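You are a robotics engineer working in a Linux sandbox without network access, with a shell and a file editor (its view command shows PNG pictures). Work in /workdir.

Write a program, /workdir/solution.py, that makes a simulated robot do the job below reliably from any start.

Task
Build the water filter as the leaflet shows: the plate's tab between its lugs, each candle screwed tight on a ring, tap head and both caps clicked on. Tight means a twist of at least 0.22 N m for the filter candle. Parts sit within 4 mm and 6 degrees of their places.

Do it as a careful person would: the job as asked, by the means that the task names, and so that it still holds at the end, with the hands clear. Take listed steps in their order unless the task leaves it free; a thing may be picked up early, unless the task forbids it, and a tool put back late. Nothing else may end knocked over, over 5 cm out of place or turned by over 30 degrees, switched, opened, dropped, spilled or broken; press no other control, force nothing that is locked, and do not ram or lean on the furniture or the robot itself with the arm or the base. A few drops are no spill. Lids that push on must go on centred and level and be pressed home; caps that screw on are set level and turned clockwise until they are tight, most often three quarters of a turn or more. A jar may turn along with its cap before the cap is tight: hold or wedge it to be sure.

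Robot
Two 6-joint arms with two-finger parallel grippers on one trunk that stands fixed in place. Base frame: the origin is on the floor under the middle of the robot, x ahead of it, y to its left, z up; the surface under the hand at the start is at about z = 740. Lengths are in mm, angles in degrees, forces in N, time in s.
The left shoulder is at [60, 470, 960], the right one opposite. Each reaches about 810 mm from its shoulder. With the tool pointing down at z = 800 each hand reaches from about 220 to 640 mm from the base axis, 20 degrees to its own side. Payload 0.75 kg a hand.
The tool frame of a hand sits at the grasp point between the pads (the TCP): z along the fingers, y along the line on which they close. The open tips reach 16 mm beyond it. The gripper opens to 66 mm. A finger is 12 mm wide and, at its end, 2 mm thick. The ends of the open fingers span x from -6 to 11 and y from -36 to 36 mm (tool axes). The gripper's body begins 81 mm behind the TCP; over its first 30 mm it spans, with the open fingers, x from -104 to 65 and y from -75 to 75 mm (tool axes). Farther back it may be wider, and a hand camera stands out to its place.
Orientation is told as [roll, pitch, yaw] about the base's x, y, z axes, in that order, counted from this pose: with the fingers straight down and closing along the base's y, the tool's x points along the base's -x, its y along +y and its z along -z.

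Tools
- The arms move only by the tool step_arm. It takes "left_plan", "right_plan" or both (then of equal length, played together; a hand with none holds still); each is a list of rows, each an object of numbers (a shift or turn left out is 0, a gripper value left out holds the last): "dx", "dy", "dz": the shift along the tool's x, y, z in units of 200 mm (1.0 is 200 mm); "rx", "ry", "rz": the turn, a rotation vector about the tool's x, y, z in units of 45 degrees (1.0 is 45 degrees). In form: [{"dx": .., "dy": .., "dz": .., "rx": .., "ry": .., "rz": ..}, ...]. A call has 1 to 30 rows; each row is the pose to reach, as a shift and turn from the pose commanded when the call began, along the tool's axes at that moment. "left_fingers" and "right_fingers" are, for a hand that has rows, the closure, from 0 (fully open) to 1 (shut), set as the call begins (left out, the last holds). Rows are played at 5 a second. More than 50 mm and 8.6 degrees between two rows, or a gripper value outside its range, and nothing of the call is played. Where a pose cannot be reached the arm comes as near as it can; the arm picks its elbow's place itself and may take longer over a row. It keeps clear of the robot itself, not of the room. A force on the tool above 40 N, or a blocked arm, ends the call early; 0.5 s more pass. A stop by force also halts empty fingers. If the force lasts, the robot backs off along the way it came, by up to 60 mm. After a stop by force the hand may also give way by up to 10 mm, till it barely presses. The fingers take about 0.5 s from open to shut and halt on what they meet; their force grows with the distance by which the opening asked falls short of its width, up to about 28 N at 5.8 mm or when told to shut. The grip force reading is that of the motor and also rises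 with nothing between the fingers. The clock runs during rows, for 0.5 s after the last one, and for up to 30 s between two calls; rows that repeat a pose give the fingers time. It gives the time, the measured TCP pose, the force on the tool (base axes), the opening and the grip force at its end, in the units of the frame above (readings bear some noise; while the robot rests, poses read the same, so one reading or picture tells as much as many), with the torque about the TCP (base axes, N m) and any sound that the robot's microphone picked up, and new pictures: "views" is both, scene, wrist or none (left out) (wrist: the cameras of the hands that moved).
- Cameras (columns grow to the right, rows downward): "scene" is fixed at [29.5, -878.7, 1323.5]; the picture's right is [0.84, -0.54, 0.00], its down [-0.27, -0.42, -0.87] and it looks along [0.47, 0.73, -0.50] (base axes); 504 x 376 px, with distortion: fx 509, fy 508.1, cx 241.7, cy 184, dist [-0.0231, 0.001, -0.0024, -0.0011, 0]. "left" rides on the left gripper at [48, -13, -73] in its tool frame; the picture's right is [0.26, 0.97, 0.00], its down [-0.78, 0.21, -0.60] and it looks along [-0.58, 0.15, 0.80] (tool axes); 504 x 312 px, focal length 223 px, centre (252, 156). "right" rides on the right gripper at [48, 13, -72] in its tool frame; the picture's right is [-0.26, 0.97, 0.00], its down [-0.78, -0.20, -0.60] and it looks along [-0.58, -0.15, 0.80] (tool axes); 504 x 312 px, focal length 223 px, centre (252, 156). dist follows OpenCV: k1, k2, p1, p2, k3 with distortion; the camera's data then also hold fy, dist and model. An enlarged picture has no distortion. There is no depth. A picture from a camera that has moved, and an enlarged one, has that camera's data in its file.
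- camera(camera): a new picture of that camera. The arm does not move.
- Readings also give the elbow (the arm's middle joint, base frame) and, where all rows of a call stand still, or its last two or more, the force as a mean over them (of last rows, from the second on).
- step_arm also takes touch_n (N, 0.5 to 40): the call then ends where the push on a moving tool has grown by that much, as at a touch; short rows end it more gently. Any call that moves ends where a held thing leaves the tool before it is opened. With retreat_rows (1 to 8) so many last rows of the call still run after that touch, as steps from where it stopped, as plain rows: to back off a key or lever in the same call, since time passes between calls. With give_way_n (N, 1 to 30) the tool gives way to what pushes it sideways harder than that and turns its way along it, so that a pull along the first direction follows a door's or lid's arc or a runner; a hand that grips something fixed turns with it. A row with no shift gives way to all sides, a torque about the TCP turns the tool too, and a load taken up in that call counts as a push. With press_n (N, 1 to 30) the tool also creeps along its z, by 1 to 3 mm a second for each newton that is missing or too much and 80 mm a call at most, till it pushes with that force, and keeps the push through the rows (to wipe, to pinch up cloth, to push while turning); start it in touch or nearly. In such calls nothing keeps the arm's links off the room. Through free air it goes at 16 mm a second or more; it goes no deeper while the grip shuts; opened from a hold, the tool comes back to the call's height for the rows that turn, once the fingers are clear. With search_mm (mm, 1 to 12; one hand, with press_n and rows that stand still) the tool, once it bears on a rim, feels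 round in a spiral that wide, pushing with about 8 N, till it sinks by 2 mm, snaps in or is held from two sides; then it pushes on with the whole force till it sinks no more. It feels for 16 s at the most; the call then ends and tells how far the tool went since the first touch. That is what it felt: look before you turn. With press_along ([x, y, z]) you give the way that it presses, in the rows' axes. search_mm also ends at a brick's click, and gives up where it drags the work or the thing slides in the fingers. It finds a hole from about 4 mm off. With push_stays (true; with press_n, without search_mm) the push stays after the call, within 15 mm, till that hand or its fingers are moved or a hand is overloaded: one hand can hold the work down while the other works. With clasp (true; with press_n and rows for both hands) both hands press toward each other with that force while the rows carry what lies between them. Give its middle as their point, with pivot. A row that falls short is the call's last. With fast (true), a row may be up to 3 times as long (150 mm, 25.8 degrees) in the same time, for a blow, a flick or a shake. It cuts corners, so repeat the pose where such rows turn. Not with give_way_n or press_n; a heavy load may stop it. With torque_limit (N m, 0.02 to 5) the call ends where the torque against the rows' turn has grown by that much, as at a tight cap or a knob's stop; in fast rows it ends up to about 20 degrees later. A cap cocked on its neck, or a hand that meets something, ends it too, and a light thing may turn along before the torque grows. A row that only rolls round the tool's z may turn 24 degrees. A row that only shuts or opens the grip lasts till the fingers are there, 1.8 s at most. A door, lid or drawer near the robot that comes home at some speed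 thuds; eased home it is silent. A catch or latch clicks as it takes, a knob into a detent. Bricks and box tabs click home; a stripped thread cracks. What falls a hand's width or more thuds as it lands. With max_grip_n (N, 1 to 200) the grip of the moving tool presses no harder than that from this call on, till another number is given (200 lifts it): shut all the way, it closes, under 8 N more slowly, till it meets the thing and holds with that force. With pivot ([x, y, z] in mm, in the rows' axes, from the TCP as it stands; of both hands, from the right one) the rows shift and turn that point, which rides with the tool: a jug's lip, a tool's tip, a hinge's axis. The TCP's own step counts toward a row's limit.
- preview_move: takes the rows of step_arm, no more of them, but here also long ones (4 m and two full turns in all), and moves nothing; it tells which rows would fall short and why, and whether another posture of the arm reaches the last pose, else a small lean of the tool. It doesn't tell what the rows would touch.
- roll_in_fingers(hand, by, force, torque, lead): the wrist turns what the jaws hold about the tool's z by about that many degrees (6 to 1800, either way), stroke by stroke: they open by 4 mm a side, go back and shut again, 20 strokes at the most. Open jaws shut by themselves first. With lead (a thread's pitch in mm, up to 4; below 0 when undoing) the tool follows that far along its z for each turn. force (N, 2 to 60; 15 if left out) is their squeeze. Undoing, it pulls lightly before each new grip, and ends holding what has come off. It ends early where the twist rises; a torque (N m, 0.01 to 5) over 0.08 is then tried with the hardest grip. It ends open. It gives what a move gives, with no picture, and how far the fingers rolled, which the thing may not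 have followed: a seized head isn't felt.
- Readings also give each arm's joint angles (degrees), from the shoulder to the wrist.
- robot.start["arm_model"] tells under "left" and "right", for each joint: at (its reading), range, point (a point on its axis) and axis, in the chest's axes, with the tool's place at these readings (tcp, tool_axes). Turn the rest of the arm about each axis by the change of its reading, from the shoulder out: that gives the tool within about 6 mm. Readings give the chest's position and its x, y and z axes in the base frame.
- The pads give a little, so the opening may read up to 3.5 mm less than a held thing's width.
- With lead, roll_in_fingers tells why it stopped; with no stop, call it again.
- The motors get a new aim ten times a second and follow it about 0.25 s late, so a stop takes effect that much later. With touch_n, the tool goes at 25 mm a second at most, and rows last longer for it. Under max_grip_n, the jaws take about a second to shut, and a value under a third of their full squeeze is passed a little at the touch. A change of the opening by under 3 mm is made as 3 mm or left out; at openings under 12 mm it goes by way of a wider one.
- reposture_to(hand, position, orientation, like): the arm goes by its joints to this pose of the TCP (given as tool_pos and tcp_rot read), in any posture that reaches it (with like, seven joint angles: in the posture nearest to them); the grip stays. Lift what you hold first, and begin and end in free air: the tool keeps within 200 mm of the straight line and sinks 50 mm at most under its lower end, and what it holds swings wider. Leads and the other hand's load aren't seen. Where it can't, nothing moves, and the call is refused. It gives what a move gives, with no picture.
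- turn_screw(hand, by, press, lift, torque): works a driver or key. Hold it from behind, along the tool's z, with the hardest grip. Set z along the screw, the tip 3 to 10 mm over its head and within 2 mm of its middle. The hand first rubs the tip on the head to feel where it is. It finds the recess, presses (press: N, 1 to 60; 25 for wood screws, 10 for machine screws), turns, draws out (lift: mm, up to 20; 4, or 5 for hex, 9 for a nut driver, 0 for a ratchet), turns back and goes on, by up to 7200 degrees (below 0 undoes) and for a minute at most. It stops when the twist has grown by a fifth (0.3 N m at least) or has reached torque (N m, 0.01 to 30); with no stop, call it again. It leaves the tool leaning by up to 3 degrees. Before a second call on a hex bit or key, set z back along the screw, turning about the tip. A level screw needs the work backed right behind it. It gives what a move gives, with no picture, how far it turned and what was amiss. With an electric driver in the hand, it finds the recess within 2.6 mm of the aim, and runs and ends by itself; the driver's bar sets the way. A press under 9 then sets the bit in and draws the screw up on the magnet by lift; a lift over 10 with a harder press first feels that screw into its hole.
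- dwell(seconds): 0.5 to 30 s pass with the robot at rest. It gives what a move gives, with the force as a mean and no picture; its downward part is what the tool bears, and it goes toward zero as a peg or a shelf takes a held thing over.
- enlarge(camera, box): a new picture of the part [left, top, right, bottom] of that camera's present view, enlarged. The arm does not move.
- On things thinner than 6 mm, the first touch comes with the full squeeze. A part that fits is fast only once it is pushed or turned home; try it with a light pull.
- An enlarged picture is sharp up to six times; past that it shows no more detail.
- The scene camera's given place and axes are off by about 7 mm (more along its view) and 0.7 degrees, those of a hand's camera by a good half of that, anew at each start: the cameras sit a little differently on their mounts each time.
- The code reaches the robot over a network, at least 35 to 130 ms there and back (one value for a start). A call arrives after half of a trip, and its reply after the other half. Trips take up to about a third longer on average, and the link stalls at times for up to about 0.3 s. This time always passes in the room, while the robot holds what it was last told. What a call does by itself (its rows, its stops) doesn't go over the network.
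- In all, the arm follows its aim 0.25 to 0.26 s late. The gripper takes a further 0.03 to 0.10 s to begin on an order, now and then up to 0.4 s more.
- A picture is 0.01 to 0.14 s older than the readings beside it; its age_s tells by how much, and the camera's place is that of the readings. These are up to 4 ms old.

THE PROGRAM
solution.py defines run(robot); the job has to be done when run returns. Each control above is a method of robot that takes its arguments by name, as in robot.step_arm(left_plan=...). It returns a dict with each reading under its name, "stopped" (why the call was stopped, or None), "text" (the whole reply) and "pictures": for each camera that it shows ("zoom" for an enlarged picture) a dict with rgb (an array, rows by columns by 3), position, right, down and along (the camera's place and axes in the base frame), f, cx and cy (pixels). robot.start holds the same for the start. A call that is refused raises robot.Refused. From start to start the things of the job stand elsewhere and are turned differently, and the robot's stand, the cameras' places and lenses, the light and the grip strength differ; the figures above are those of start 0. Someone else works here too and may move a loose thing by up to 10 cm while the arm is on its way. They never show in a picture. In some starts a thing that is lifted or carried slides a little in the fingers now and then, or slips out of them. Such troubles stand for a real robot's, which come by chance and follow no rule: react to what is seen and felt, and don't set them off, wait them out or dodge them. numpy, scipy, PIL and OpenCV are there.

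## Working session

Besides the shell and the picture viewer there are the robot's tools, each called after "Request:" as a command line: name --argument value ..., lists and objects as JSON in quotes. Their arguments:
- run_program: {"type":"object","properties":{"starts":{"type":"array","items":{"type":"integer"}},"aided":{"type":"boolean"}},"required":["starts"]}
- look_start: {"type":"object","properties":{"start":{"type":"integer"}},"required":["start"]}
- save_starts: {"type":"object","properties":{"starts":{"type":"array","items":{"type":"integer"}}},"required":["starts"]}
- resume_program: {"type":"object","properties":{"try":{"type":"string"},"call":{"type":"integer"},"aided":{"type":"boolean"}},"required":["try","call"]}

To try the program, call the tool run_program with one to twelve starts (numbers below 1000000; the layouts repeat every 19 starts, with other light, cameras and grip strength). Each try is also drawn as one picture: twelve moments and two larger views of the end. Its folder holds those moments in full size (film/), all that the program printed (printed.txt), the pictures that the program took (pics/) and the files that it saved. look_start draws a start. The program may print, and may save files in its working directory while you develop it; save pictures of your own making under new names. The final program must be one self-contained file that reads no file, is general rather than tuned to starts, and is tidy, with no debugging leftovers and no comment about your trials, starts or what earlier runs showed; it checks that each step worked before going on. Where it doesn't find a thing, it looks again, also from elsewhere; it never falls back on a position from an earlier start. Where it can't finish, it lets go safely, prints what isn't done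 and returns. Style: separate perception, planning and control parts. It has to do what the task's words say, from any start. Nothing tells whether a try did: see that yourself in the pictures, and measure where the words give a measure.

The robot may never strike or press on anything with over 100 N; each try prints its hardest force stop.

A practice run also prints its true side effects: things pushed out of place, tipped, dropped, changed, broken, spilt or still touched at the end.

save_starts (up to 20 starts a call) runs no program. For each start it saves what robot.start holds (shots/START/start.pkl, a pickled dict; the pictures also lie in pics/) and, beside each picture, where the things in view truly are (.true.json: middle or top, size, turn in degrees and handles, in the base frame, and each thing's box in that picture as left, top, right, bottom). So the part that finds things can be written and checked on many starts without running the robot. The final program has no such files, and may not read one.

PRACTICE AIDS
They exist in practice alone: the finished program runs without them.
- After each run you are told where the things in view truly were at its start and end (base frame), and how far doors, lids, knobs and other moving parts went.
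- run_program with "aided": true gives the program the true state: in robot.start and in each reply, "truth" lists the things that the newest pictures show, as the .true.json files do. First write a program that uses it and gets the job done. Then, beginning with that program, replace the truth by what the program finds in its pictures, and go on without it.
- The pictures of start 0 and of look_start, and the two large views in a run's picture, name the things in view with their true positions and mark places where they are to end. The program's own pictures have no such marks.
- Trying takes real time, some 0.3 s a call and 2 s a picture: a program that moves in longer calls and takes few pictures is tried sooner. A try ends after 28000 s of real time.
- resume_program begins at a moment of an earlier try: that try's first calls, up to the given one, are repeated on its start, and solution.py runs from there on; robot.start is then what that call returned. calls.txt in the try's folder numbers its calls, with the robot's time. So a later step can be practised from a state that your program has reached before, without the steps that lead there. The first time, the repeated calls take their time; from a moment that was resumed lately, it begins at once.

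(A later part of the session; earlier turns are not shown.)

```bash
cd /workdir; cat src2/job.py; cat src2/haul.py
```

```text
from work import *

# =============================================================================
# The job
# =============================================================================

ATTEMPTS = 8


def misfit(room, part, seat):
    """How far a part is beside and above its seat, and by how much it leans or is turned."""
    T = inverse(room.seat_pose(seat)) @ part.pose
    turn = norm(rot_log(T[:3, :3])) if seat.kind in KEYED else angle_between(axis_of(T), UP)
    return norm(T[:2, 3]), float(T[2, 3]), turn


def has_entered(room, part, seat):
    beside, above, turn = misfit(room, part, seat)
    return beside < 4.0 and abs(above) < seat.catch + 3.5 and turn < 6.0


def sits_well(room, part, seat, fast):
    """Whether a part is as near to its seat as it should be; one that has been felt to go fast may read less well."""
    beside, above, turn = misfit(room, part, seat)
    if fast:
        return beside < 4.0 and abs(above) < 4.0 and turn < 8.0
    return beside < 3.3 and abs(above) < 2.0 and turn < (4.0 if seat.kind in KEYED or part.shape.size < 60.0 else 1.5)


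class Job(Worker):
    """The leaflet's steps, each of which is checked and tried again if need be."""

    def steps(self):
        return ([(f"calibrating the {arm.side} arm", functools.partial(self.calibrate, arm)) for arm in self.arms]
                + [("finding the parts", self.survey), ("placing the tank", self.place_tank)]
                + [(f"fitting the {seat.kind}", functools.partial(self.install, seat)) for seat in LEAFLET])

    def next_move(self, parts, goal):
        """The first of some parts that an arm can bring nearer to the goal, and the transfer that does so."""
        for part in parts:
            self.review(part)
            transfer = next_transfer(self.room, self.arms, self.right, part, goal)
            if transfer is not None:
                return part, transfer
        raise Setback(f"no arm can take the {parts[0].kind} where it is")

    def clear_lane(self, lane):
        """Moves one part that is in the tank's way, or stands up a candle that might roll; tells whether there was one."""
        room, blockers = self.room, lane.blockers()
        room.reserved = lane.ground_taken()
        rolling = [part for part in room.of_kind("candle") if part.lean > 45.0]
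        parts = sorted({*blockers, *rolling}, key=lambda part: (part not in rolling, -part.shape.size, span(self.right, part.centre)))
        if parts:
            part, transfer = self.next_move(parts, None)
            self.pick(transfer.arm, part, transfer.grasp)
            self.set_down(transfer.arm, transfer.goal)
        return bool(parts)

    def place_tank(self):
        """Slides the tank to where the right arm can reach all over it with the fingers pointing down."""
        room, tank = self.room, self.room.the("tank")
        for _ in range(16):
            if is_building_site(room, self.right, tank):
                room.reserved = ()
                return self.study_filter()
            lane = Lane(room, self.right, self.arms)
            if not self.clear_lane(lane):
                self.drag(*lane.next_drag(self.arms))
                self.review(tank)
                self.take_rest(tank)
        raise Setback("the tank is not within reach yet")

    def fetch(self, seat):
        """Gets a part for a seat into the right hand, by way of rests on the board if need be."""
        room = self.room
        for _ in range(5):
            parts = sorted((part for part in room.of_kind(seat.kind) if not part.seat),
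                           key=lambda part: span(self.right, part.centre) + 3.0 * min(part.lean, 20.0) ** 2)
            goal = seat_goal(room, seat)
            part, transfer = self.next_move(parts, goal)
            self.pick(transfer.arm, part, transfer.grasp, seat.rise if misfit(room, part, seat)[0] < 60.0 else 0.0)
            if transfer.goal is goal:
                return part
            self.set_down(transfer.arm, transfer.goal)
        raise Setback(f"the {seat.kind} is not within reach yet")

    def fit(self, part, seat):
        """Puts a part into its seat, or goes on with one that has entered it; returns it and whether it went fast."""
        room, arm = self.room, self.right
        entered = part is not None and seat.catch > 0.0
        last_candle = seat.screws and sum(not candle.seat for candle in room.of_kind("candle")) == 1
        if last_candle:
            self.study_filter()
        if entered:
            self.take_hold(arm, part, grasp_in_seat(room, arm, part, seat))
            home = shifted(arm.tool, -UP * max(misfit(room, part, seat)[1] - 1.5, 0.0))
        else:
            part = self.fetch(seat)
            home = self.insert(arm, seat)
        axis = axis_of(room.seat_pose(seat))
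        try:
            if seat.screws:
                centred = self.screw(arm, home, axis, 0.0 if entered else THREAD)
                if last_candle:
                    self.centre_plate(arm, centred)
                arm.open(arm.grasp.width + 10.0)
            elif entered:
                self.press(arm, axis)
            return part, seat.screws or seat.clicks and arm.clicked
        finally:
            if arm.held is not None:
                self.let_go(arm, slid(room.seat_pose(seat), arm.tool @ arm.in_hand), LOOSE)

    def install(self, seat):
        """Fills a seat, and makes sure that the part sits well in it."""
        room, fast = self.room, False
        part = next((part for part in room.of_kind(seat.kind) if not part.seat and has_entered(room, part, seat)), None)
        if part is None or seat.catch > 0.0 or not sits_well(room, part, seat, fast):
            part, fast = self.fit(part, seat)
        if not self.inspect(self.right, part) and not fast:
            part.lost = True
            raise Setback(f"the {seat.kind} does not show in its place")
        if not sits_well(room, part, seat, fast) or seat.clicks and not fast and misfit(room, part, seat)[1] > 0.7:
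            raise Setback(f"the {seat.kind} does not sit right")
        part.seat = seat
        part.rests_like(room.seat_pose(seat), SEATED)
        self.watcher.calibration.solve()

    def free_hands(self):
        """Gets both hands empty and clear of things."""
        for arm in self.arms:
            if arm.held is not None:
                with contextlib.suppress(Setback):
                    self.check_grip(arm)
            if arm not in self.parked:
                self.back_off(arm)
            if arm.held is not None:
                self.put_away(arm)

    def persist(self, name, step):
        """Tries a step till it works; tells whether it did."""
        for attempt in range(ATTEMPTS):
            try:
                if attempt:
                    self.free_hands()
                    if self.room.board is not None:
                        self.find_lost()
                step()
                return True
            except (Setback, self.right.robot.Refused) as setback:
                print(f"While {name}: {setback}.")
        return False

    def withdraw(self):
        """Leaves whatever the hands hold on a support, and parks them."""
        for arm in self.arms:
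            for action in (lambda arm: self.free_hands(), lambda arm: arm.held and self.let_down(arm), self.park):
                with contextlib.suppress(Setback, arm.robot.Refused):
                    action(arm)


def run(robot):
    job = Job(robot)
    steps = job.steps()
    while steps and job.persist(*steps[0]):
        steps.pop(0)
    job.withdraw()
    print("Not done: " + ", ".join(name for name, _ in steps) + "." if steps else "The filter is built.")
from plan import *
from scipy.ndimage import gaussian_filter1d
from scipy.sparse import csgraph, csr_matrix

# =============================================================================
# Planning: sliding the tank, which is too heavy to carry, to where one arm can reach all over it
# =============================================================================

TANK_RADIUS, TRAY = 89.0, (vec(80.0, -39.0), vec(164.5, 39.0))
LANE_GRID = np.arange(-120.0, 111.0, 10.0), np.arange(-720.0, 201.0, 10.0), np.arange(0.0, 360.0, 7.5)


def footprint_gap(points):
    """How far points in the tank's frame are from the ground that it covers."""
    to_tray = np.linalg.norm(points - np.clip(points, *TRAY), axis=-1)
    return np.minimum(np.linalg.norm(points, axis=-1) - TANK_RADIUS, to_tray)


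def site_cost(room, arm, T):
    """How awkward it would be to build on the tank at this pose; infinite unless it stands wholly on the table."""
    middle, socket = span(arm, apply(T, [np.zeros(3), SOCKET]))
    on_table = room.on_board(apply(T, SHAPES["tank"].hull))[:, 1].max() < -BOARD_HALF[1] - 4.0
    backed = room.on_board(apply(T, SOCKET))[0] > -BOARD_HALF[0] - 20.0
    return abs(middle - 375.0) + max(abs(socket - 380.0) - 70.0, 0.0) if on_table and backed else np.inf


def is_building_site(room, arm, tank):
    return tank.lean < 1.5 and site_cost(room, arm, tank.pose) < 55.0


class Lane:
    """The cheapest way for the tank to a building site, round what is fixed and through few loose parts."""

    def __init__(self, room, builder, arms):
        self.room, self.tank = room, room.the("tank")
        x, y, yaw = np.meshgrid(*LANE_GRID, indexing="ij")
        self.states = np.stack([x, y, yaw], -1).reshape(-1, 3)
        spots = apply(room.board, self.states * [1.0, 1.0, 0.0])
        toll = 1.0 + np.maximum(np.min([span(arm, spots) for arm in arms], axis=0) - 670.0, 0.0) / 15.0
        held = [part for part in room.parts if any(norm((place_of(stay.pose) - part.centre)[:2]) < 8.0 for _, stay in room.holders)]
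        self.loose = [part for part in room.parts if part is not self.tank and part not in held]
        gaps = self._gaps(room.things([self.tank, *self.loose]) + [room.leaflet], self.states)
        toll += 2.0 * ramp(gaps, 32.0, 8.0) ** 2 + 30.0 * ramp(gaps, 8.0, 0.0)
        for part in self.loose:
            toll += ramp(self._gaps([(part.shape, part.pose)], self.states), 30.0, 12.0) * (0.8 + 3.0 * (part.kind in KEYED))
        self.path = self._cheapest(toll, builder, np.abs(span(builder, spots) - 375.0) < 30.0)

    def _gaps(self, things, states):
        """For each state (x, y and turn in the board's frame) how far the tank is from the nearest thing."""
        gaps = np.full(len(states), 60.0)
        for shape, T in things:
            outline = outline_of(shape, inverse(self.room.board) @ T)
            near = np.nonzero((np.abs(states[:, :2] - outline.mean(0)) < np.ptp(outline, axis=0) / 2 + 230.0).all(1))[0]
            cosine, sine = np.cos(np.radians(states[near, 2])), np.sin(np.radians(states[near, 2]))
            for point in np.vstack([outline, outline.mean(0)]):
                dx, dy = (point - states[near, :2]).T
                gaps[near] = np.minimum(gaps[near], footprint_gap(np.c_[cosine * dx + sine * dy, cosine * dy - sine * dx]))
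        return gaps

    def _cheapest(self, toll, builder, in_reach):
        number = np.arange(len(toll)).reshape([len(axis) for axis in LANE_GRID])
        here, there, costs = [], [], []
        for step in [step for step in itertools.product((-1, 0, 1), repeat=3) if step > (0, 0, 0)]:
            a, b = number.ravel(), np.roll(number, step, (0, 1, 2)).ravel()
            joined_up = np.abs(self.states[a, :2] - self.states[b, :2]).max(1) < 15.0
            here, there = here + [a[joined_up]], there + [b[joined_up]]
            length = norm(step[:2]) + 1.0 * abs(step[2]) if any(step[:2]) else 3.0
            costs.append(5.0 * length * (toll[here[-1]] + toll[there[-1]]))
        graph = csr_matrix((np.concatenate(costs), (np.concatenate(here), np.concatenate(there))), (len(toll),) * 2)
        T = inverse(self.room.board) @ self.tank.pose
        start = np.r_[T[:2, 3], yaw_of(T)]
        first = np.argmin(np.linalg.norm(self.states[:, :2] - start[:2], axis=1) + np.abs(wrap(self.states[:, 2] - start[2])))
        totals, previous = csgraph.dijkstra(graph, False, first, return_predecessors=True)
        ends = np.nonzero(in_reach & (self.states[:, 1] < -BOARD_HALF[1] - TANK_RADIUS))[0]
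        totals = totals[ends] + 40.0 * toll[ends]
        best = np.inf, None
        for k in np.argsort(totals):
            if totals[k] < best[0]:
                extra = site_cost(self.room, builder, shifted(self.pose_at(self.states[ends[k]]), [0.0, 14.0, 0.0]))
                best = min(best, (totals[k] + 4.0 * extra + 1000.0 * (extra > 30.0), ends[k]), key=lambda end: end[0])
        if best[1] is None:
            raise Setback("there is no place to build the filter")
        way = [best[1]]
        while previous[way[-1]] >= 0:
            way.append(previous[way[-1]])
        path = np.vstack([start, self.states[way[-2::-1]]])
        path[:, 2] = np.degrees(np.unwrap(np.radians(path[:, 2])))
        return np.vstack([gaussian_filter1d(path, 1.3, axis=0, mode="nearest")[1:-1], path[-1]])

    def pose_at(self, state):
        """The tank's pose in a state, at the height at which it stands now."""
        return slid(pose(UP * self.room.ground(place_of(self.tank.pose), 40.0)),
                    self.room.board @ pose([*state[:2], 0.0], rot_z(state[2])))

    def blockers(self):
        """The loose parts that are in the way."""
        return [part for part in self.loose if self._gaps([(part.shape, part.pose)], self.path).min() < 12.0]

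    def ground_taken(self):
        return [(self.tank.shape, self.pose_at(state)) for state in [*self.path[:-1:4], self.path[-1]]]

    def on_step(self, T):
        """Whether the tank would hang over the board's edge at this pose."""
        ys = self.room.on_board(apply(T, self.tank.shape.hull))[:, 1]
        return self.room.on_board(place_of(T))[1] < 45.0 - BOARD_HALF[1] and ys.max() > -BOARD_HALF[1] - 4.0

    def _stretch(self, arm, grasp, poses, elbow):
        """The cost of each step for as long as the arm can go along with this grasp."""
        before, q, costs = self.tank.pose, posture(arm, self.tank.pose @ grasp.pose), []
        for T in poses:
            last, q = q, posture(arm, T @ grasp.pose)
            if q is None or q[2] < elbow or np.abs(q - last).max() > 20.0:
                break
            pull, lever = unit(place_of(T) - place_of(before)), unit((T[:3, :3] @ place_of(grasp.pose)) * [1.0, 1.0, 0.0])
            costs.append(5.0 * (1.0 - pull @ lever) + 8.0 * norm(np.cross(pull, lever)) + 0.3 * max(0.0, 60.0 - q[2]))
            before = T
        return costs

    def next_drag(self, arms):
        """The arm, the grasp and the tank's poses for the best first stretch of the lane."""
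        room, tank, best = self.room, self.tank, (np.inf, None)
        poses = [self.pose_at(state) for state in self.path]
        for elbow in LEAST_ELBOWS:
            for arm in arms:
                for cost, grasp in ways_to_take(room, arm, tank, tank.pose, rise=0.0, elbow=elbow):
                    steps = self._stretch(arm, grasp, poses[:14 if grasp.tilt > 40.0 else 40], elbow)
                    options = [(np.mean(steps[:n]) + 200.0 / n * (n < len(poses)) + 30.0 * self.on_step(poses[n - 1]), n)
                               for n in range(min(3, len(poses)), len(steps) + 1)]
                    for total, n in sorted((total + 0.5 * cost, n) for total, n in options):
                        if total < best[0] and reach_cost(room, arm, tank, poses[n - 1], grasp, 0.0, elbow - 6.0) is not None:
                            best = total, (arm, grasp, poses[:n])
            if best[1] is not None:
                return best[1]
        raise Setback("no arm can slide the tank from where it is")
```

```bash
cd /workdir; cat src2/plan.py; cat src2/parts.py
```

```text
from room import *

# =============================================================================
# Planning: grasps, seats and places to set things down
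# =============================================================================

FINGERTIP, PAD_MIDDLE, WALL_THICKNESS = 16.4, 3.0, 3.4
LEAST_ELBOWS = 42.0, 34.0  # as a rule and in need: a straight arm reads its own friction as a large force


class Grasp:
    """A tool pose in a part's frame. Grasps of one family differ only by a turn about the part's axis."""

    def __init__(self, family, T, width, penalty=0.0):
        self.family, self.pose, self.width, self.penalty = family, T, width, penalty
        self.tilt = angle_between(axis_of(T), -UP)
        self.opening = min(max(width + 18.0, 36.0), FULL_OPENING)
        self.on_wall = width == WALL_THICKNESS

    def drawn_back(self, tool):
        """The tool pose from which the fingers come: straight over a wall, or else back along the fingers."""
        return shifted(tool, axis_of(tool @ inverse(self.pose)) * 60.0 if self.on_wall else -axis_of(tool) * 50.0)


def tool_at(point, depth, azimuth, tilt, across=PAD_MIDDLE):
    """The tool pose that has a point between its pads, at some depth behind the fingertips."""
    R = tool_axes(azimuth, tilt)
    return pose(point - R @ [across, 0.0, FINGERTIP - depth], R)


def top_grasps(lowest, depth, width, most=55, across=PAD_MIDDLE, penalty=0.0):
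    """Grasps across a round part from above, with the fingertips down to the given height on it."""
    tilts = [tilt for tilt in range(-55, 56, 5) if abs(tilt) <= most and (tilt % 10 == 0 or abs(tilt) > 30)]
    heights = {tilt: lowest + depth * bearing(tilt)[0] + 5.0 * abs(bearing(tilt)[1]) for tilt in tilts}
    return [Grasp(("top", lowest, tilt), tool_at(UP * heights[tilt], depth, azimuth, tilt, across), width, penalty)
            for tilt in tilts for azimuth in range(0, 360, 15)]


def body_grasps(height, depth, width, tilts=(20, 35, 45, 55, 70, 90, 110, 135, 150), penalty=0.0):
    """Grasps across a round part at a slant, to turn it over."""
    return [Grasp(("body", height, side * tilt), tool_at(UP * height, depth, azimuth, side * tilt), width, penalty)
            for tilt in tilts for side in (-1, 1) for azimuth in range(0, 360, 15)]


def wall_grasps(radius, top, depth, tilts, skip=0, penalty=0.0):
    """Grasps on the wall of an open vessel that lean along the rim; the pads lie along the chord that they cover."""
    grasps = []
    for tilt, side in itertools.product(tilts, (-1, 1)):
        height, chord = top - depth / 2 * bearing(tilt)[0], side * (90.0 - 7.0 * min(tilt / 52.0, 1.0) ** 3)
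        grasps += [Grasp(("wall", side, tilt), tool_at(bearing(angle) * radius + UP * height, depth / 2, angle + chord, tilt),
                         WALL_THICKNESS, penalty) for angle in range(skip, 361 - max(skip, 1), 10)]
    return grasps


WALL_TILTS = (-30, -15, 0, 15, 25, 35, 45)
GRASPS = {
    "tank": (wall_grasps(79.8, 185.0, 44.0, WALL_TILTS, 40) + wall_grasps(79.8, 185.0, 28.0, [52], 40, penalty=6.0)
             + wall_grasps(79.8, 185.0, 23.0, [58], 40, penalty=12.0)),
    "barrel": wall_grasps(80.0, 135.0, 26.0, [*WALL_TILTS, 52]),
    "plate": top_grasps(27.0, 16.0, 13.4),
    "lid": top_grasps(15.0, 7.0, 55.6),
    "ring": top_grasps(-1.5, 3.8, 34.0, most=40) + top_grasps(0.3, 2.0, 34.0, most=30, penalty=3.0),
    "candle": (top_grasps(62.0, 18.0, 47.8, most=0, across=0.0) + body_grasps(62.0, 16.0, 47.8)
               + body_grasps(32.0, 13.0, 47.8, (135, 144), 10.0) + body_grasps(78.0, 13.0, 47.8, (36, 45), 10.0)),
    "strainer": top_grasps(35.5, 3.5, 47.0) + body_grasps(26.0, 12.0, 56.4),
    "dust cap": top_grasps(2.5, 5.0, 56.0) + body_grasps(8.0, 5.0, 56.0),
    "tap head": top_grasps(13.5, 5.0, 29.4) + body_grasps(18.0, 6.0, 29.4),
    "vent cap": top_grasps(2.5, 6.0, 22.0) + body_grasps(8.0, 6.0, 22.0),
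}


def reach_cost(room, arm, part, T, grasp, rise=40.0, elbow=LEAST_ELBOWS[0], deck=0.0):
    """How awkward it is to hold the part at pose T with this grasp, and to come and go; None if it can't be done."""
    tool = T @ grasp.pose
    tilt = angle_between(axis_of(tool), -UP)
    if tilt > (60.0 if part.kind == "tank" else 57.0) or abs(tool[2, 1]) > 0.45:
        return None
    postures = [posture(arm, X) for X in (tool, shifted(tool, UP * rise), grasp.drawn_back(tool))]
    if any(q is None or q[2] < elbow - 6.0 for q in postures) or postures[0][2] < elbow or np.ptp(postures, axis=0).max() > 60.0:
        return None
    obstacles, fingers = room.obstacles([part]), 2 * len(FINGER_BALLS)
    points, radii = arm_balls(arm, postures[0], grasp.opening)
    above = points[:, 2] - radii - room.ground(points)
    if min(above[:fingers].min(), (points[:fingers, 2] - radii[:fingers]).min() - deck) < -1.2:
        return None
    points[:fingers, 2] += 6.0
    gap = min(above[fingers:].min() - 3.0, gap_to(obstacles, points, radii, 18.0))
    if gap > 2.5:
        gap = min(gap, gap_to([(part.shape, T)], points[fingers:], radii[fingers:], 18.0),
                  gap_to(obstacles, *arm_balls(arm, postures[2], grasp.opening), 18.0))
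    if gap <= 2.5:
        return None
    _, _, bent, twist, bend, roll = postures[0]
    bent = min(q[2] for q in postures)
    return (grasp.penalty + 18.0 - gap + 0.12 * tilt + 12.0 * abs(tool[2, 1]) + 0.25 * max(0.0, 70.0 - bent) + 0.6 * max(0.0, 48.0 - bent)
            + 0.03 * abs(twist) + 0.3 * max(0.0, 30.0 - bend) + 0.015 * abs(roll) + 0.1 * max(0.0, abs(roll) - 130.0))


def ways_to_take(room, arm, part, T, grasps=None, **limits):
    """The grasps that work on the part at pose T, with their costs, best first."""
    deck = room.support(place_of(T))
    deck *= deck > BOARD_TOP
    costs = [(reach_cost(room, arm, part, T, grasp, deck=deck, **limits), grasp) for grasp in grasps or GRASPS[part.kind]]
    return sorted([way for way in costs if way[0] is not None], key=lambda way: way[0])


class Goal:
    """Where a part is to go: a pose, or any turn of it about its own axis."""

    def __init__(self, T, any_turn, rise=40.0, most_tilt=180.0):
        self.pose, self.any_turn, self.rise, self.most_tilt = T, any_turn, rise, most_tilt
        self.known = {}

    def way(self, room, arm, part, grasp):
        """The cost and the tool pose of the best way to get there with this grasp, or None."""
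        key = arm.side, grasp.family if self.any_turn else grasp
            poses = [self.pose @ pose(R=rot_z(a)) for a in (range(0, 360, 15) if self.any_turn else [0])]
            ways = [(reach_cost(room, arm, part, T, grasp, self.rise), T @ grasp.pose)
                    for T in poses if grasp.tilt <= self.most_tilt]
            self.known[key] = min([way for way in ways if way[0] is not None], key=lambda way: way[0], default=None)


def way_as_held(room, arm, goal):
    """The way to a goal for a part as it lies in the hand; the fingers may come to rest a little before the part does."""
    grasp = Grasp(None, inverse(arm.in_hand), arm.grasp.width)
    for height in (0.0, 3.0, 6.0):
        way = Goal(shifted(goal.pose, UP * height), goal.any_turn, goal.rise, goal.most_tilt + 6.0).way(room, arm, arm.held, grasp)
        if way is not None:
            return way
    return None


class Transfer:
    """One arm takes a part with a grasp and brings it to a goal, where the tool has the given pose."""

    def __init__(self, cost, arm, grasp, goal, tool):
        self.cost, self.arm, self.grasp, self.goal, self.tool = cost, arm, grasp, goal, tool

    @property
    def result(self):
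        return self.tool @ inverse(self.grasp.pose)


def best_transfer(room, arm, part, ways, goal):
    best = None
    for cost, grasp in ways:
        if best is not None and cost >= best.cost:
            break
        way = goal.way(room, arm, part, grasp)
        if way is not None and (best is None or cost + way[0] < best.cost):
            best = Transfer(cost + way[0], arm, grasp, goal, way[1])
    return best


def free_spots(room, part, lean=0.0):
    """Level places on the board and on the table beside it where the part fits, each with its gap to other things."""
    radius = part.shape.size + 10.0 if 45.0 < lean < 135.0 else part.shape.rings[:, 2].max()
    x, y = np.meshgrid(np.arange(-270.0, 151.0, 10.0), np.arange(-1000.0, 401.0, 10.0))
    x, y = x.ravel(), y.ravel()
    foot = min(radius, 25.0) + 8.0
    to_edges = np.sort(BOARD_HALF - np.abs(np.c_[x, y]))
    on_board = (to_edges[:, 0] > foot) & (to_edges[:, 1] > radius)
    beside = (y < -BOARD_HALF[1] - radius - 15.0) & (y > TABLE_SEAM + foot + 15.0) & (x > TABLE_FRONT + 20.0 + radius)
    beside |= (y < TABLE_SEAM - foot - 15.0) & (x > -280.0 + radius)
    spots = apply(room.board, np.c_[x, y, np.where(on_board, 0.0, TABLE_TOP - BOARD_TOP)][on_board | beside])
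    gaps = np.full(len(spots), 60.0)
    strays = room.strays()
    for k, (shape, T) in enumerate([*strays, *room.things([part]), *room.reserved]):
        outline = outline_of(shape, T)
        offsets = spots[:, None, :2] - outline
        sides = np.roll(outline, -1, axis=0) - outline
        inside = (sides[:, 0] * offsets[..., 1] - sides[:, 1] * offsets[..., 0] > 0.0).all(1)
        elbow_room = 25.0 * (shape is SHAPES["tank"]) + 100.0 * (k < len(strays))
        gaps = np.minimum(gaps, np.linalg.norm(offsets, axis=2).min(1) * ~inside - radius - elbow_room)
    return spots[gaps > 7.0], gaps[gaps > 7.0]


def spread_out(spots, costs, apart, count):
    """The cheapest spots that lie some way apart."""
    chosen = []
    for k in np.argsort(costs):
        if len(chosen) < count and all(norm(spots[k] - spots[j]) >= apart for j in chosen):
            chosen.append(k)
    return chosen


def span(arm, points):
    return np.linalg.norm((points - arm.linkage.shoulder)[..., :2], axis=-1)


def fits_at(room, part, T, gap=6.0):
    skin = apply(T, part.shape.skin)
    return gap_to(room.obstacles([part]), skin, np.zeros(len(skin))) > gap


def seat_goal(room, seat):
    return Goal(room.seat_pose(seat), seat.kind not in KEYED, seat.rise, 7.0 if seat.screws else 21.0 if seat.clicks or seat.kind == "barrel" else 41.0)


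def grasp_in_seat(room, arm, part, seat):
    """The best grasp with which to press or screw a part that has entered its seat."""
    most_tilt = seat_goal(room, seat).most_tilt
    ways = ways_to_take(room, arm, part, part.pose, [grasp for grasp in GRASPS[part.kind] if grasp.tilt <= most_tilt])
    if not ways:
        raise Setback(f"the {part.kind} cannot be taken where it sits")
    return ways[0][1]


def resting_goals(room, arm, builder, part, lean, count):
    """Goals for a part at this lean, where the arm can leave it and the builder can take it."""
    spots, gaps = free_spots(room, part, lean)
    costs = np.maximum(span(builder, spots), 450.0) + 1.5 * np.maximum(span(arm, spots) - 580.0, 0.0) - 1.5 * gaps
    costs += 0.1 * np.linalg.norm(spots - part.centre, axis=1) + 2.0 * np.maximum(300.0 - span(builder, spots), 0.0)
    for k in spread_out(spots, costs, 70.0 if lean else 35.0, count):
        for yaw in range(0, 360, 30) if lean or part.kind in KEYED else [0]:
            T = rest_pose(part.shape, spots[k], lean, yaw)
            if fits_at(room, part, T):
                yield Goal(T, part.kind not in KEYED)


def dark_goals(room, arm, part):
    """Goals on the board with as much bare board round them as there is."""
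    spots, gaps = free_spots(room, part)
    insets = (BOARD_HALF - np.abs(room.on_board(spots)[:, :2])).min(1)
    costs = np.maximum(span(arm, spots), 450.0) - 2.0 * np.minimum(insets, 130.0) - 2.0 * gaps
    return [Goal(rest_pose(part.shape, spots[k]), True) for k in spread_out(spots, costs, 50.0, 5) if insets[k] > 0.0]


def next_transfer(room, arms, builder, part, goal):
    """The transfer that brings a part to its goal, or else to a rest from which the way there is shorter; or None.

    With no goal, the part is to stand upright at a rest where the builder can take it with ease.
    """
    for elbow in LEAST_ELBOWS:
        ways = {arm: ways_to_take(room, arm, part, part.pose, elbow=elbow) for arm in arms if span(arm, part.centre) < 900.0}
        if any(ways.values()):
            break
    direct = goal and best_transfer(room, builder, part, ways.get(builder, []), goal)
    if direct is not None and direct.cost < 30.0:
        return direct
    best = (np.inf, None) if direct is None else (direct.cost - 12.0, direct)
    for lean in sorted((0.0, *OTHER_RESTS.get(part.kind, ()))):
        if best[1] is not None and lean or lean > part.lean + 15.0:
            break
        for arm in [arm for arm in ways if ways[arm]]:
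            for rest in resting_goals(room, arm, builder, part, lean, 3 if lean else 6):
                first = best_transfer(room, arm, part, ways[arm], rest)
                if first is not None and first.cost < best[0]:
                    onward = onward_cost(room, builder, part, rest.pose, goal)
                    best = min(best, (first.cost + onward, first), key=lambda option: option[0])
    return best[1]


def onward_cost(room, builder, part, T, goal):
    """The cost of the builder's next transfer from pose T, or a high one that grows with what is left to do."""
    lean = angle_between(axis_of(T), UP)
    ways = ways_to_take(room, builder, part, T)
    if lean < 1.0 and goal is None and ways:
        return ways[0][0]
    if lean < 1.0 and goal is not None:
        onward = best_transfer(room, builder, part, ways, goal)
        if onward is not None:
            return onward.cost
    costs = [cost for cost, grasp in ways if grasp.tilt < 56.0]
    return 100.0 + lean + min(costs, default=50.0 + span(builder, place_of(T)) / 5.0)
from shapes import *

# =============================================================================
# The parts. Each part's frame has z = 0 at its foot; +x points to the tank's tap and the plate's tab.
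# =============================================================================

TABLE_TOP, BOARD_TOP = 740.0, 752.0
BOARD_HALF = vec(170.0, 420.0)
TABLE_FRONT, TABLE_SEAM = -220.0, -580.0  # in the board's frame: the table's near edge, and where the next table begins
SOCKET = vec(127.6, 0.0, 0.0)
STUDS = [bearing(a) * 46.0 for a in (60.0, 300.0, 180.0)]
STUD_PROFILE = [(5.9, 17.2), (5.9, 34.5), (5.2, 35.5), (5.2, 37.2), (0.0, 37.2)]

SHAPES = {
    "tank": Shape(
        [("white", (0, 0), [(88.7, 3), (82, 72)]),
         ("blue", (0, 0), [(82, 72), (82, 78.8)]),
         ("white", (0, 0), [(82, 78.8), (82, 185), (78.6, 185), (78.6, 79), (0, 79)]),
         ("white", SOCKET[:2], [(5.6, 67), (6.6, 80), (12.9, 91), (12.9, 125.4), (9.5, 125.4), (9.5, 111), (0, 111)]),
         ("white", SOCKET[:2], [(31.3, 5.2), (31.3, 14.3), (0, 14.3)])],
        [("blue", (80, -20.2, 171.5), (99.7, 20.2, 182.9)), ("blue", (87.7, -20.2, 182.9), (99.7, -13.8, 192.7)),
         ("blue", (87.7, 13.8, 182.9), (99.7, 20.2, 192.7)), ("white", (80, -39, 2), (164.5, 39, 5.2))]),
    "plate": Shape(
        [("blue", (0, 0), [(0, 0), (76, 0), (77, 9.6), (86, 9.6), (86, 25.7), (84.4, 25.7), (83, 17.2), (6.7, 17.2),
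                           (6.7, 54), (5, 57), (0, 57)])]
        + [("white", stud[:2], STUD_PROFILE) for stud in STUDS],
        [("blue", (84, -11.7, 9.8), (103.7, 11.7, 16.3))]),
    "ring": Shape([("red", (0, 0), [(7.2, 0), (17, 0), (17, 4.6), (7.2, 4.6), (7.2, 0)])]),
    "barrel": Shape([("glass", (0, 0), [(78.5, 2), (82, 2), (82, 134.3), (78.5, 134.3)])], clear=True),
    "lid": Shape([("white", (0, 0), [(76, 0), (76, 8.4), (85, 8.4), (85, 13), (27.8, 13), (27.8, 29), (24.7, 29), (24.7, 7.4)])]),
    "strainer": Shape([("steel", (0, 0), [(0, 0), (21, 0), (23.4, 3), (23.4, 28), (28.2, 28), (28.2, 31.6), (23.5, 31.6),
                                          (23.5, 42), (20.4, 42), (20.4, 2), (0, 2)])]),
    "candle": Shape([("white", (0, 0), [(6.5, 0), (24.5, 0), (24.5, 16.1), (23.9, 16.1)]),
                     ("beige", (0, 0), [(23.9, 16.1), (23.9, 86.8), (20.4, 97.2), (10, 101.8), (0, 103)])]),
    "dust cap": Shape([("blue", (0, 0), [(0, 0.4), (28, 0.4), (28, 11.7), (26, 16), (0, 16)])]),
    "tap head": Shape([("white", (0, 0), [(0, 0), (7.2, 0), (8.5, 2), (8.5, 12.7)]),
                       ("blue", (0, 0), [(8.5, 12.7), (14.7, 12.7), (14.7, 22.9), (11.5, 28), (0, 28)])]),
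    "vent cap": Shape([("grey", (0, 0), [(0, 0), (11, 0), (11, 13.1), (8, 18), (0, 18)])]),
}

TAB = Shape(boxes=SHAPES["plate"].boxes)

# The parts in the order in which they are looked for: the large ones first, as they hide the others.
INVENTORY = ["tank", "plate", "lid", "barrel"] + ["candle"] * 3 + ["ring"] * 3 + ["dust cap", "tap head", "strainer", "vent cap"]
KEYED = ("tank", "plate")

# The height of the level top that a part offers to things that drop onto the filter.
DECKS = {"plate": 17.2, "lid": 13.0}

# What holds a part ready on the board, and how high it holds it.
HOLDERS = {"ring": (Shape([("", (0, 0), [(5.2, 0), (5.2, 16), (0, 16)])]), 7.5),
           "tap head": (Shape([("", (0, 0), [(13.5, 0), (13.5, 12.5), (0, 12.5)])]), 0.0)}

# The leans of a part's axis at which it can rest on a level top, besides upright.
OTHER_RESTS = {"candle": (90.5,), "strainer": (80.0, 180.0), "tap head": (90.0, 180.0), "vent cap": (90.0, 180.0),
               "dust cap": (180.0,)}


class Seat:
    """Where a part sits on its carrier, and the heights over that place at which things happen to it.

    At rise it clears all the rest, at entry it begins to slide in, below inside it cannot go astray any more,
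    and at catch it meets its snap or thread.
    """

    def __init__(self, kind, carrier, place, entry, catch=0.0, rise=0.0):
        self.kind, self.carrier, self.place, self.entry, self.catch = kind, carrier, place, entry, catch
        self.rise = max(rise, entry) + 25.0
        self.inside = catch + 3.5 if entry < 18.0 else 10.0
        self.screws = kind == "candle"
        self.clicks = catch > 0.0 and not self.screws


LEAFLET = ([Seat("tap head", "tank", SOCKET + UP * 112.8, 13.0, catch=3.0),
            Seat("plate", "tank", UP * 175.6, 10.0),
            Seat("vent cap", "plate", UP * 45.8, 11.5, catch=3.0)]
           + [Seat("ring", "plate", stud + UP * 17.0, 20.0) for stud in STUDS]
           + [Seat("candle", "plate", stud + UP * 21.8, 16.0, catch=6.3) for stud in STUDS]
           + [Seat("barrel", "plate", UP * 17.2, 9.0, rise=112.0),
              Seat("lid", "barrel", UP * 126.6, 9.0),
              Seat("strainer", "lid", UP * 1.0, 28.0),
              Seat("dust cap", "strainer", UP * 31.6, 11.0, catch=3.0)])


def rest_pose(shape, spot, lean=0.0, yaw=0.0):
    """The pose of a shape that rests on a level top with its middle over the spot."""
    T = pose(R=rot_z(yaw) @ rot_y(lean))
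    middle = apply(T, shape.centre)
    lowest = apply(T, shape.hull)[:, 2].min() if lean else 0.0
    return shifted(T, spot - [middle[0], middle[1], lowest])
```

```bash
cd /workdir; cat src2/work.py
```

```text
from move import *

# =============================================================================
# Control: taking, carrying and fitting parts
# =============================================================================

GRIP = {"ring": 6.0}
TANK_DRAG = 4.0
PITCH, THREAD, STROKE = 2.0, 1080.0, 240.0
TIGHT = 0.34  # N m above the twist of a candle that runs free, which leaves a margin over the 0.22 that are asked for

# Shifts and turns of a part, one after the other, when it lands on the rim of its seat.
PECKS = ([np.zeros(6)] * 2 + [np.r_[bearing(a) * 1.5, 0.0, 0.0, 1.5 * (-1) ** k] for k, a in enumerate((0, 180, 120, 300, 240, 60))]
         + [np.r_[bearing(a) * 3.0, 0.0, 0.0, 0.0] for a in (0, 180, 90, 270, 45, 225, 135, 315)])


def aligned(arm, goal, any_turn):
    """The tool pose near the present one that has the held part at the goal pose."""
    held = (arm.tool @ arm.in_hand)[:3, :3]
    R = rot_between(held[:, 2], axis_of(goal)) @ held if any_turn else goal[:3, :3]
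    return pose(place_of(goal), R) @ inverse(arm.in_hand)


def height_over(arm, T, axis):
    return float((place_of(arm.tool) - place_of(T)) @ axis)


class Worker(Scout):
    """The two arms at work. The right one builds; the left one brings what the right cannot reach."""

    # ----- taking

    def confirm(self, arm, part, slack, steady):
        """Measures a part that is about to be taken; a plan that was made for it holds only if it has kept still."""
        before = part.pose
        if not self.watcher.measure(arm, part, slack):
            part.lost = True
            raise Setback(f"the {part.kind} is not where it was")
        change = difference(part.pose @ part.stay.middle, before @ part.stay.middle)
        if norm(change[:3]) > steady or angle_between(axis_of(part.pose), axis_of(before)) > steady:
            raise Setback(f"the {part.kind} has moved")

    def review(self, part):
        """Looks from above whether a part and its tall neighbours are still where they were."""
        arm = self.arm_for(part.centre)
        self.look_at(arm, part, max(240.0, 2.4 * part.shape.size))
        part.renew()
        self.confirm(arm, part, 20.0, 30.0)
        for neighbour in self.watcher.missing_neighbours(arm, part.centre):
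            neighbour.lost = True
        self.find_lost()

    def approach(self, arm, part, grasp):
        """Goes to just before a grasp, measuring the part from afar and from close by where the camera shows it."""
        tool, slack = part.pose @ grasp.pose, 15.0
        arm.open()
        for distance in (min(2.0 * part.shape.size - 30.0, 130.0), min(part.shape.size + 20.0, 75.0)):
            q = posture(arm, shifted(tool, -axis_of(tool) * distance))
            if distance > 60.0 and q is not None and free_gap(self.room, arm, q) > 6.0:
                self.travel(arm, q)
                self.confirm(arm, part, slack, 0.7 * slack)
                slack = 10.0
                break
        self.travel(arm, posture(arm, grasp.drawn_back(part.pose @ grasp.pose)))
        in_view = self.watcher.share_seen(arm, part, arm.tool) > 0.25
        if in_view:
            self.confirm(arm, part, slack, 0.7 * slack)
        arm.settle(grasp.drawn_back(part.pose @ grasp.pose), 1.5, 3)
        arm.open(grasp.opening)
        if in_view and self.watcher.share_seen(arm, part, arm.tool) > 0.2:
            self.confirm(arm, part, 8.0, 3.0)

    def take_hold(self, arm, part, grasp):
        self.approach(arm, part, grasp)
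        tool = part.pose @ grasp.pose
        arm.glide(tool, step=8.0)
        arm.settle(tool, 0.8, 2)
        arm.shut(GRIP.get(part.kind, 200))
        arm.take(part, grasp)
        self.check_grip(arm)
        if arm.opening > grasp.width + (4.0 if grasp.on_wall else 1.5):
            self.let_go(arm, part.pose, LOOSE)
            raise Setback(f"the {part.kind} is askew between the fingers")

    def check_grip(self, arm):
        """Makes sure that the part is between the fingers; if it is not, it counts as lost."""
        part, width = arm.held, arm.grasp.width
        if not max(0.7 * width - 3.0, arm.empty_opening + 0.4) < arm.opening < width + 8.0:
            arm.release()
            self.lose(part, arm.tool @ arm.in_hand)
            raise Setback(f"the {part.kind} is not between the fingers")

    def lose(self, part, T):
        """Counts a part that has left the hand at pose T as lost, somewhere about the place below."""
        foot = apply(T, part.shape.skin)[:, 2].min()
        part.expect(shifted(T, -UP * max(foot - self.room.support(place_of(T)), 0.0)), LOOSE)
        part.lost = True

    def pick(self, arm, part, grasp, rise=0.0):
        self.take_hold(arm, part, grasp)
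        lifted = shifted(arm.tool, UP * max(rise, 45.0))
        arm.glide(lifted, step=8.0)
        self.check_grip(arm)
        arm.trim += np.clip(arm.line(lifted)[-1] - arm.joints, -1.5, 1.5)
        self.watcher.measure_in_hand(arm)

    # ----- carrying and leaving

    def hold_over(self, arm, goal):
        """Carries the held part to high above its goal."""
        way = way_as_held(self.room, arm, goal)
        if way is None:
            raise Setback(f"the {arm.held.kind} cannot be brought to its place as it is held")
        self.travel(arm, arm.linkage.inverse(shifted(way[1], UP * goal.rise)))
        self.check_grip(arm)
        return self.watcher.measure_in_hand(arm)

    def lower(self, arm, T, axis, beyond=7.0):
        """Goes down the axis, past pose T if need be, till the tool is held up; returns its height over T then."""
        aim = height = height_over(arm, T, axis)
        free = max(arm.force @ axis, 0.0)
        while height - aim < (2.5 if arm.force @ axis > free + 9.0 else 5.0) and height > -beyond:
            aim -= 2.5
            arm.glide(shifted(T, axis * aim))
            height = height_over(arm, T, axis)
        return height

    def let_go(self, arm, expected, spread):
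        """Opens the fingers with no push on the part, and draws them back."""
        arm.held.expect(expected, spread)
        arm.release()
        arm.glide(arm.grasp.drawn_back(arm.tool), step=10.0)

    def set_down(self, arm, goal):
        self.hold_over(arm, goal)
        tool = aligned(arm, goal.pose, goal.any_turn)
        arm.glide(shifted(tool, UP * 8.0), step=8.0)
        arm.settle(shifted(tool, UP * 6.0), 1.5, 1)
        self.lower(arm, tool, UP)
        rest = slid(tool @ arm.in_hand, arm.tool @ arm.in_hand)
        self.let_go(arm, rest, STANDING if angle_between(axis_of(rest), UP) < 1.0 else LOOSE)

    def put_away(self, arm):
        """Sets the held part down on any free place to which it can be brought as it is held."""
        part = arm.held
        if part.kind == "tank":
            return self.leave_tank(arm)
        for lean in (0.0, *OTHER_RESTS.get(part.kind, ())):
            for goal in resting_goals(self.room, arm, self.right, part, lean, 10):
                if way_as_held(self.room, arm, goal) is not None:
                    return self.set_down(arm, goal)
        return self.let_down(arm)

    def let_down(self, arm):
        """Lowers the held part straight down till it rests on something, and leaves it there."""
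        part = arm.held
        with contextlib.suppress(Setback):
            self.lower(arm, shifted(arm.tool, UP * (TABLE_TOP - lowest(arm, arm.joints))), UP)
        self.let_go(arm, arm.tool @ arm.in_hand, LOOSE)
        part.lost = True

    # ----- moving the tank

    def heave(self, arm, poses):
        """Goes through some poses with the tank in tow, and goes on after a stop that only friction has caused."""
        path = [arm.linkage.inverse(T) for T in poses]
        for _ in range(3):
            if any(q is None for q in path):
                raise Setback(f"the tank is beyond the {arm.side} arm's reach")
            try:
                return arm.follow(path, push=TANK_DRAG * unit((place_of(poses[-1]) - place_of(arm.tool)) * [1.0, 1.0, 0.0]) + UP * 2.0)
            except Setback:
                self.check_grip(arm)
                nearest = int(np.argmin([np.abs(q - arm.joints).max() for q in path]))
                path = path[min(nearest + 1, len(path) - 1):]
        raise Setback("the tank is stuck")

    def drag(self, arm, grasp, poses):
        """Slides the tank through some poses; the hand makes up for how it turns between the fingers."""
        tank = self.room.the("tank")
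        self.take_hold(arm, tank, grasp)
        slip = pose()
        for first in range(0, len(poses), 4):
            self.heave(arm, [T @ inverse(slip) @ grasp.pose for T in poses[first:first + 4]])
            self.check_grip(arm)
            self.watcher.measure_in_hand(arm)
            slip = inverse(slid(poses[0], arm.tool @ inverse(grasp.pose))) @ slid(poses[0], arm.tool @ arm.in_hand)
        self.leave_tank(arm)

    def leave_tank(self, arm):
        T = arm.tool @ arm.in_hand
        rest = slid(pose(UP * self.room.ground(place_of(T))), T)
        self.lower(arm, slid(rest @ arm.grasp.pose, arm.tool), UP, 2.0)
        self.let_go(arm, slid(rest, arm.tool @ arm.in_hand), LOOSE)

    # ----- fitting

    def measure_filter(self, arm, datum, steady):
        """Measures one part of the filter and has the others follow it."""
        before, stay = datum.pose, datum.stay
        found = self.watcher.measure(arm, datum, 12.0, steady)
        if datum.stay is not stay:
            self.room.move_stack(before, datum.pose, [datum])
        return found

    def gauge(self, arm):
        """Measures a clear part in the hand over the dark board, against which alone its rim shows well."""
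        for goal in dark_goals(self.room, arm, arm.held):
            if way_as_held(self.room, arm, goal) is not None and self.hold_over(arm, goal):
                return

    def hover(self, arm, seat):
        """Brings the held part to high over its seat, and makes sure of where the filter stands."""
        datum, clear = self.room.datum(), arm.held.shape.clear
        if clear:
            self.gauge(arm)
        self.hold_over(arm, seat_goal(self.room, seat))
        share = self.watcher.share_seen(arm, datum, arm.tool)
        if share > 0.15 and not self.measure_filter(arm, datum, 4.0 if clear else 2.0) and share > 0.3:
            self.lose_filter()
        goal = self.room.seat_pose(seat)
        arm.settle(shifted(aligned(arm, goal, seat.kind not in KEYED), axis_of(goal) * seat.rise), 1.5, 2)

    def hook_in(self, arm, seat, home):
        """Dips the far side of a part that is held by its wall into the seat, and slides it on till the near side follows."""
        foot = place_of(home @ arm.in_hand)
        near = unit((place_of(home) - foot) * [1.0, 1.0, 0.0])
        dipped = turned(home, rot(np.cross(near, UP) * 2.5), foot + near * 82.0)
        short = shifted(dipped, near * 3.5)
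        arm.settle(shifted(short, UP * (seat.entry + 14.0)), 0.6)
        arm.glide(shifted(short, UP * (seat.entry + 3.0)), step=4.0)
        arm.settle(shifted(short, UP * (seat.entry + 2.0)), 1.0, 2)
        arm.glide(shifted(dipped, UP * (seat.entry + 1.0) - near * 1.5), step=2.0)
        arm.glide(shifted(home, UP * 3.0 - near * 1.0), step=2.0)

    def peck(self, arm, seat, offset):
        """Lets the held part down once, at an offset from its seat; returns the tool's home pose if it has gone in."""
        goal, any_turn = self.room.seat_pose(seat), seat.kind not in KEYED
        axis = axis_of(goal)
        arm.glide(shifted(aligned(arm, goal, any_turn), axis * (seat.entry + 12.0)), step=10.0)
        self.check_grip(arm)
        self.watcher.measure_in_hand(arm)
        if angle_between(axis_of(arm.in_hand), axis_of(inverse(arm.grasp.pose))) > 18.0:
            raise Setback(f"the {seat.kind} has turned between the fingers")
        home = aligned(arm, nudged(goal, offset, place_of(goal)), any_turn)
        if arm.grasp.on_wall:
            self.hook_in(arm, seat, home)
        else:
            arm.settle(shifted(home, axis * (seat.entry + 8.0)), 0.5)
            arm.glide(shifted(home, axis * (seat.entry + 4.0)))
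            arm.settle(shifted(home, axis * (seat.entry + 3.0)), 0.7, 2)
        height = self.lower(arm, home, axis)
        if height <= -7.0:
            self.lose_filter()
        if seat.clicks and height < seat.entry - 1.5:
            self.press(arm, axis)
        return home if arm.clicked or height_over(arm, home, axis) < seat.inside else None

    def lift_out(self, arm, seat):
        """Lifts the held part straight up till it is clear of the filter."""
        left = seat.rise - (place_of(arm.tool @ arm.in_hand) - place_of(self.room.seat_pose(seat)))[2]
        arm.glide(shifted(arm.tool, UP * max(left, 5.0)), step=10.0)

    def insert(self, arm, seat):
        """Lets the held part down into its seat, feeling round for it if it lands on the rim."""
        self.hover(arm, seat)
        try:
            for offset in PECKS:
                home = self.peck(arm, seat, offset)
                if home is not None:
                    return home
                if arm.held.shape.clear:
                    self.lift_out(arm, seat)
                    self.hover(arm, seat)
            raise Setback(f"the {seat.kind} does not go into its place")
        except Setback:
            if arm.held is not None:
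                self.lift_out(arm, seat)
            raise

    def press(self, arm, axis):
        """Pushes harder and harder along the axis till a click is heard."""
        start, correction = arm.tool, np.zeros(6)
        for force in np.arange(9.0, 45.0, 3.0):
            if arm.clicked or arm.force @ axis > 33.0:
                break
            drift = difference(start, arm.tool)
            depth = drift[:3] @ axis
            correction += 0.5 * np.r_[drift[:3] - depth * axis, drift[3:]]
            arm.glide(shifted(nudged(start, correction, place_of(start)), -axis * (depth + 1.0)), push=-axis * force)
        return arm.clicked

    def regrip(self, arm, T):
        """Opens the fingers round the held part, winds the wrist back and takes hold again at about pose T."""
        arm.open(arm.grasp.width + 10.0)
        arm.fix_aim()
        q = arm.line(T)[-1]
        q[5] = -arm.linkage.mirror * STROKE / 2
        arm.follow(joint_line(arm.joints, q))
        arm.settle(arm.linkage.forward(q), 0.8, 2)
        arm.shut()
        self.check_grip(arm)

    def tighten(self, arm, axis, free):
        """Turns on in small steps; tells whether the twist has grown to that of a tight candle."""
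        twists = []
        for _ in range(16):
            arm.roll(0.8 if twists and twists[-1] > 0.12 else 1.5)
            twists.append(arm.moment @ axis - free)
            if len(twists) > 1 and min(twists[-2:]) > TIGHT - 0.08 and twists[-1] > TIGHT:
                return True
        return min(twists[-4:]) > TIGHT - 0.07

    def screw(self, arm, home, axis, left):
        """Screws the held candle down by about so many degrees, till it is tight; returns the home pose on its axis."""
        foot = place_of(home @ arm.in_hand)
        centred = pose(foot + axis * ((place_of(home) - foot) @ axis), rot_between(axis_of(home), -axis) @ home[:3, :3])
        running = [0.08]
        while left > -THREAD:
            if arm.linkage.mirror * arm.joints[5] > STROKE / 2 - 45.0:
                self.regrip(arm, shifted(centred, axis * max(left, 0.0) / 360.0 * PITCH))
            start, ending = arm.joints[5], left < 60.0
            if arm.aim_known:
                arm.follow([arm.joints], push=-axis * (12.0 if ending else 7.0))
            room_to_turn = STROKE / 2 + 30.0 - arm.linkage.mirror * start
            stopped = arm.roll(min(room_to_turn, 58.0 if ending else left - 30.0), 2.0 if ending else 8.3, torque_limit=0.22)
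            left -= max(abs(arm.joints[5] - start), 20.0)
            free = float(np.median(running))
            if not stopped and arm.moment @ axis < free + 0.17:
                running.append(arm.moment @ axis)
            elif self.tighten(arm, axis, free):
                return centred
        raise Setback("the candle does not get tight")

    def centre_plate(self, arm, centred):
        """Tightening pushes the plate aside in the tank; this draws it back by the held candle."""
        plate = self.room.the("plate").pose
        drift = apply(slid(plate, self.room.the("tank").pose) @ inverse(plate), place_of(centred)) - place_of(centred)
        place = place_of(centred) + 0.7 * drift * (norm(drift) < 5.0)
        with contextlib.suppress(Setback):
            arm.settle(pose([*place[:2], arm.tool[2, 3]], rot_z(0.8) @ slid(centred, arm.tool)[:3, :3]), 0.75, 3)

    def inspect(self, arm, part):
        """Measures a part on the filter from two sides, and the filter with it; tells whether the part is there."""
        room, datum = self.room, self.room.datum()
        datum.renew()
        seen = 0
        for wish in TWO_SIDES:
            self.look_at(arm, part, max(140.0, 2.0 * part.shape.size), wish)
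            seen += self.watcher.measure(arm, part, 8.0, 8.0)
            if not part.shape.clear and self.watcher.share_seen(arm, datum, arm.tool) > 0.2:
                before = datum.pose
                self.watcher.measure(arm, datum, 8.0, 8.0)
                room.move_stack(before, datum.pose, [datum])
        return seen > 0
```

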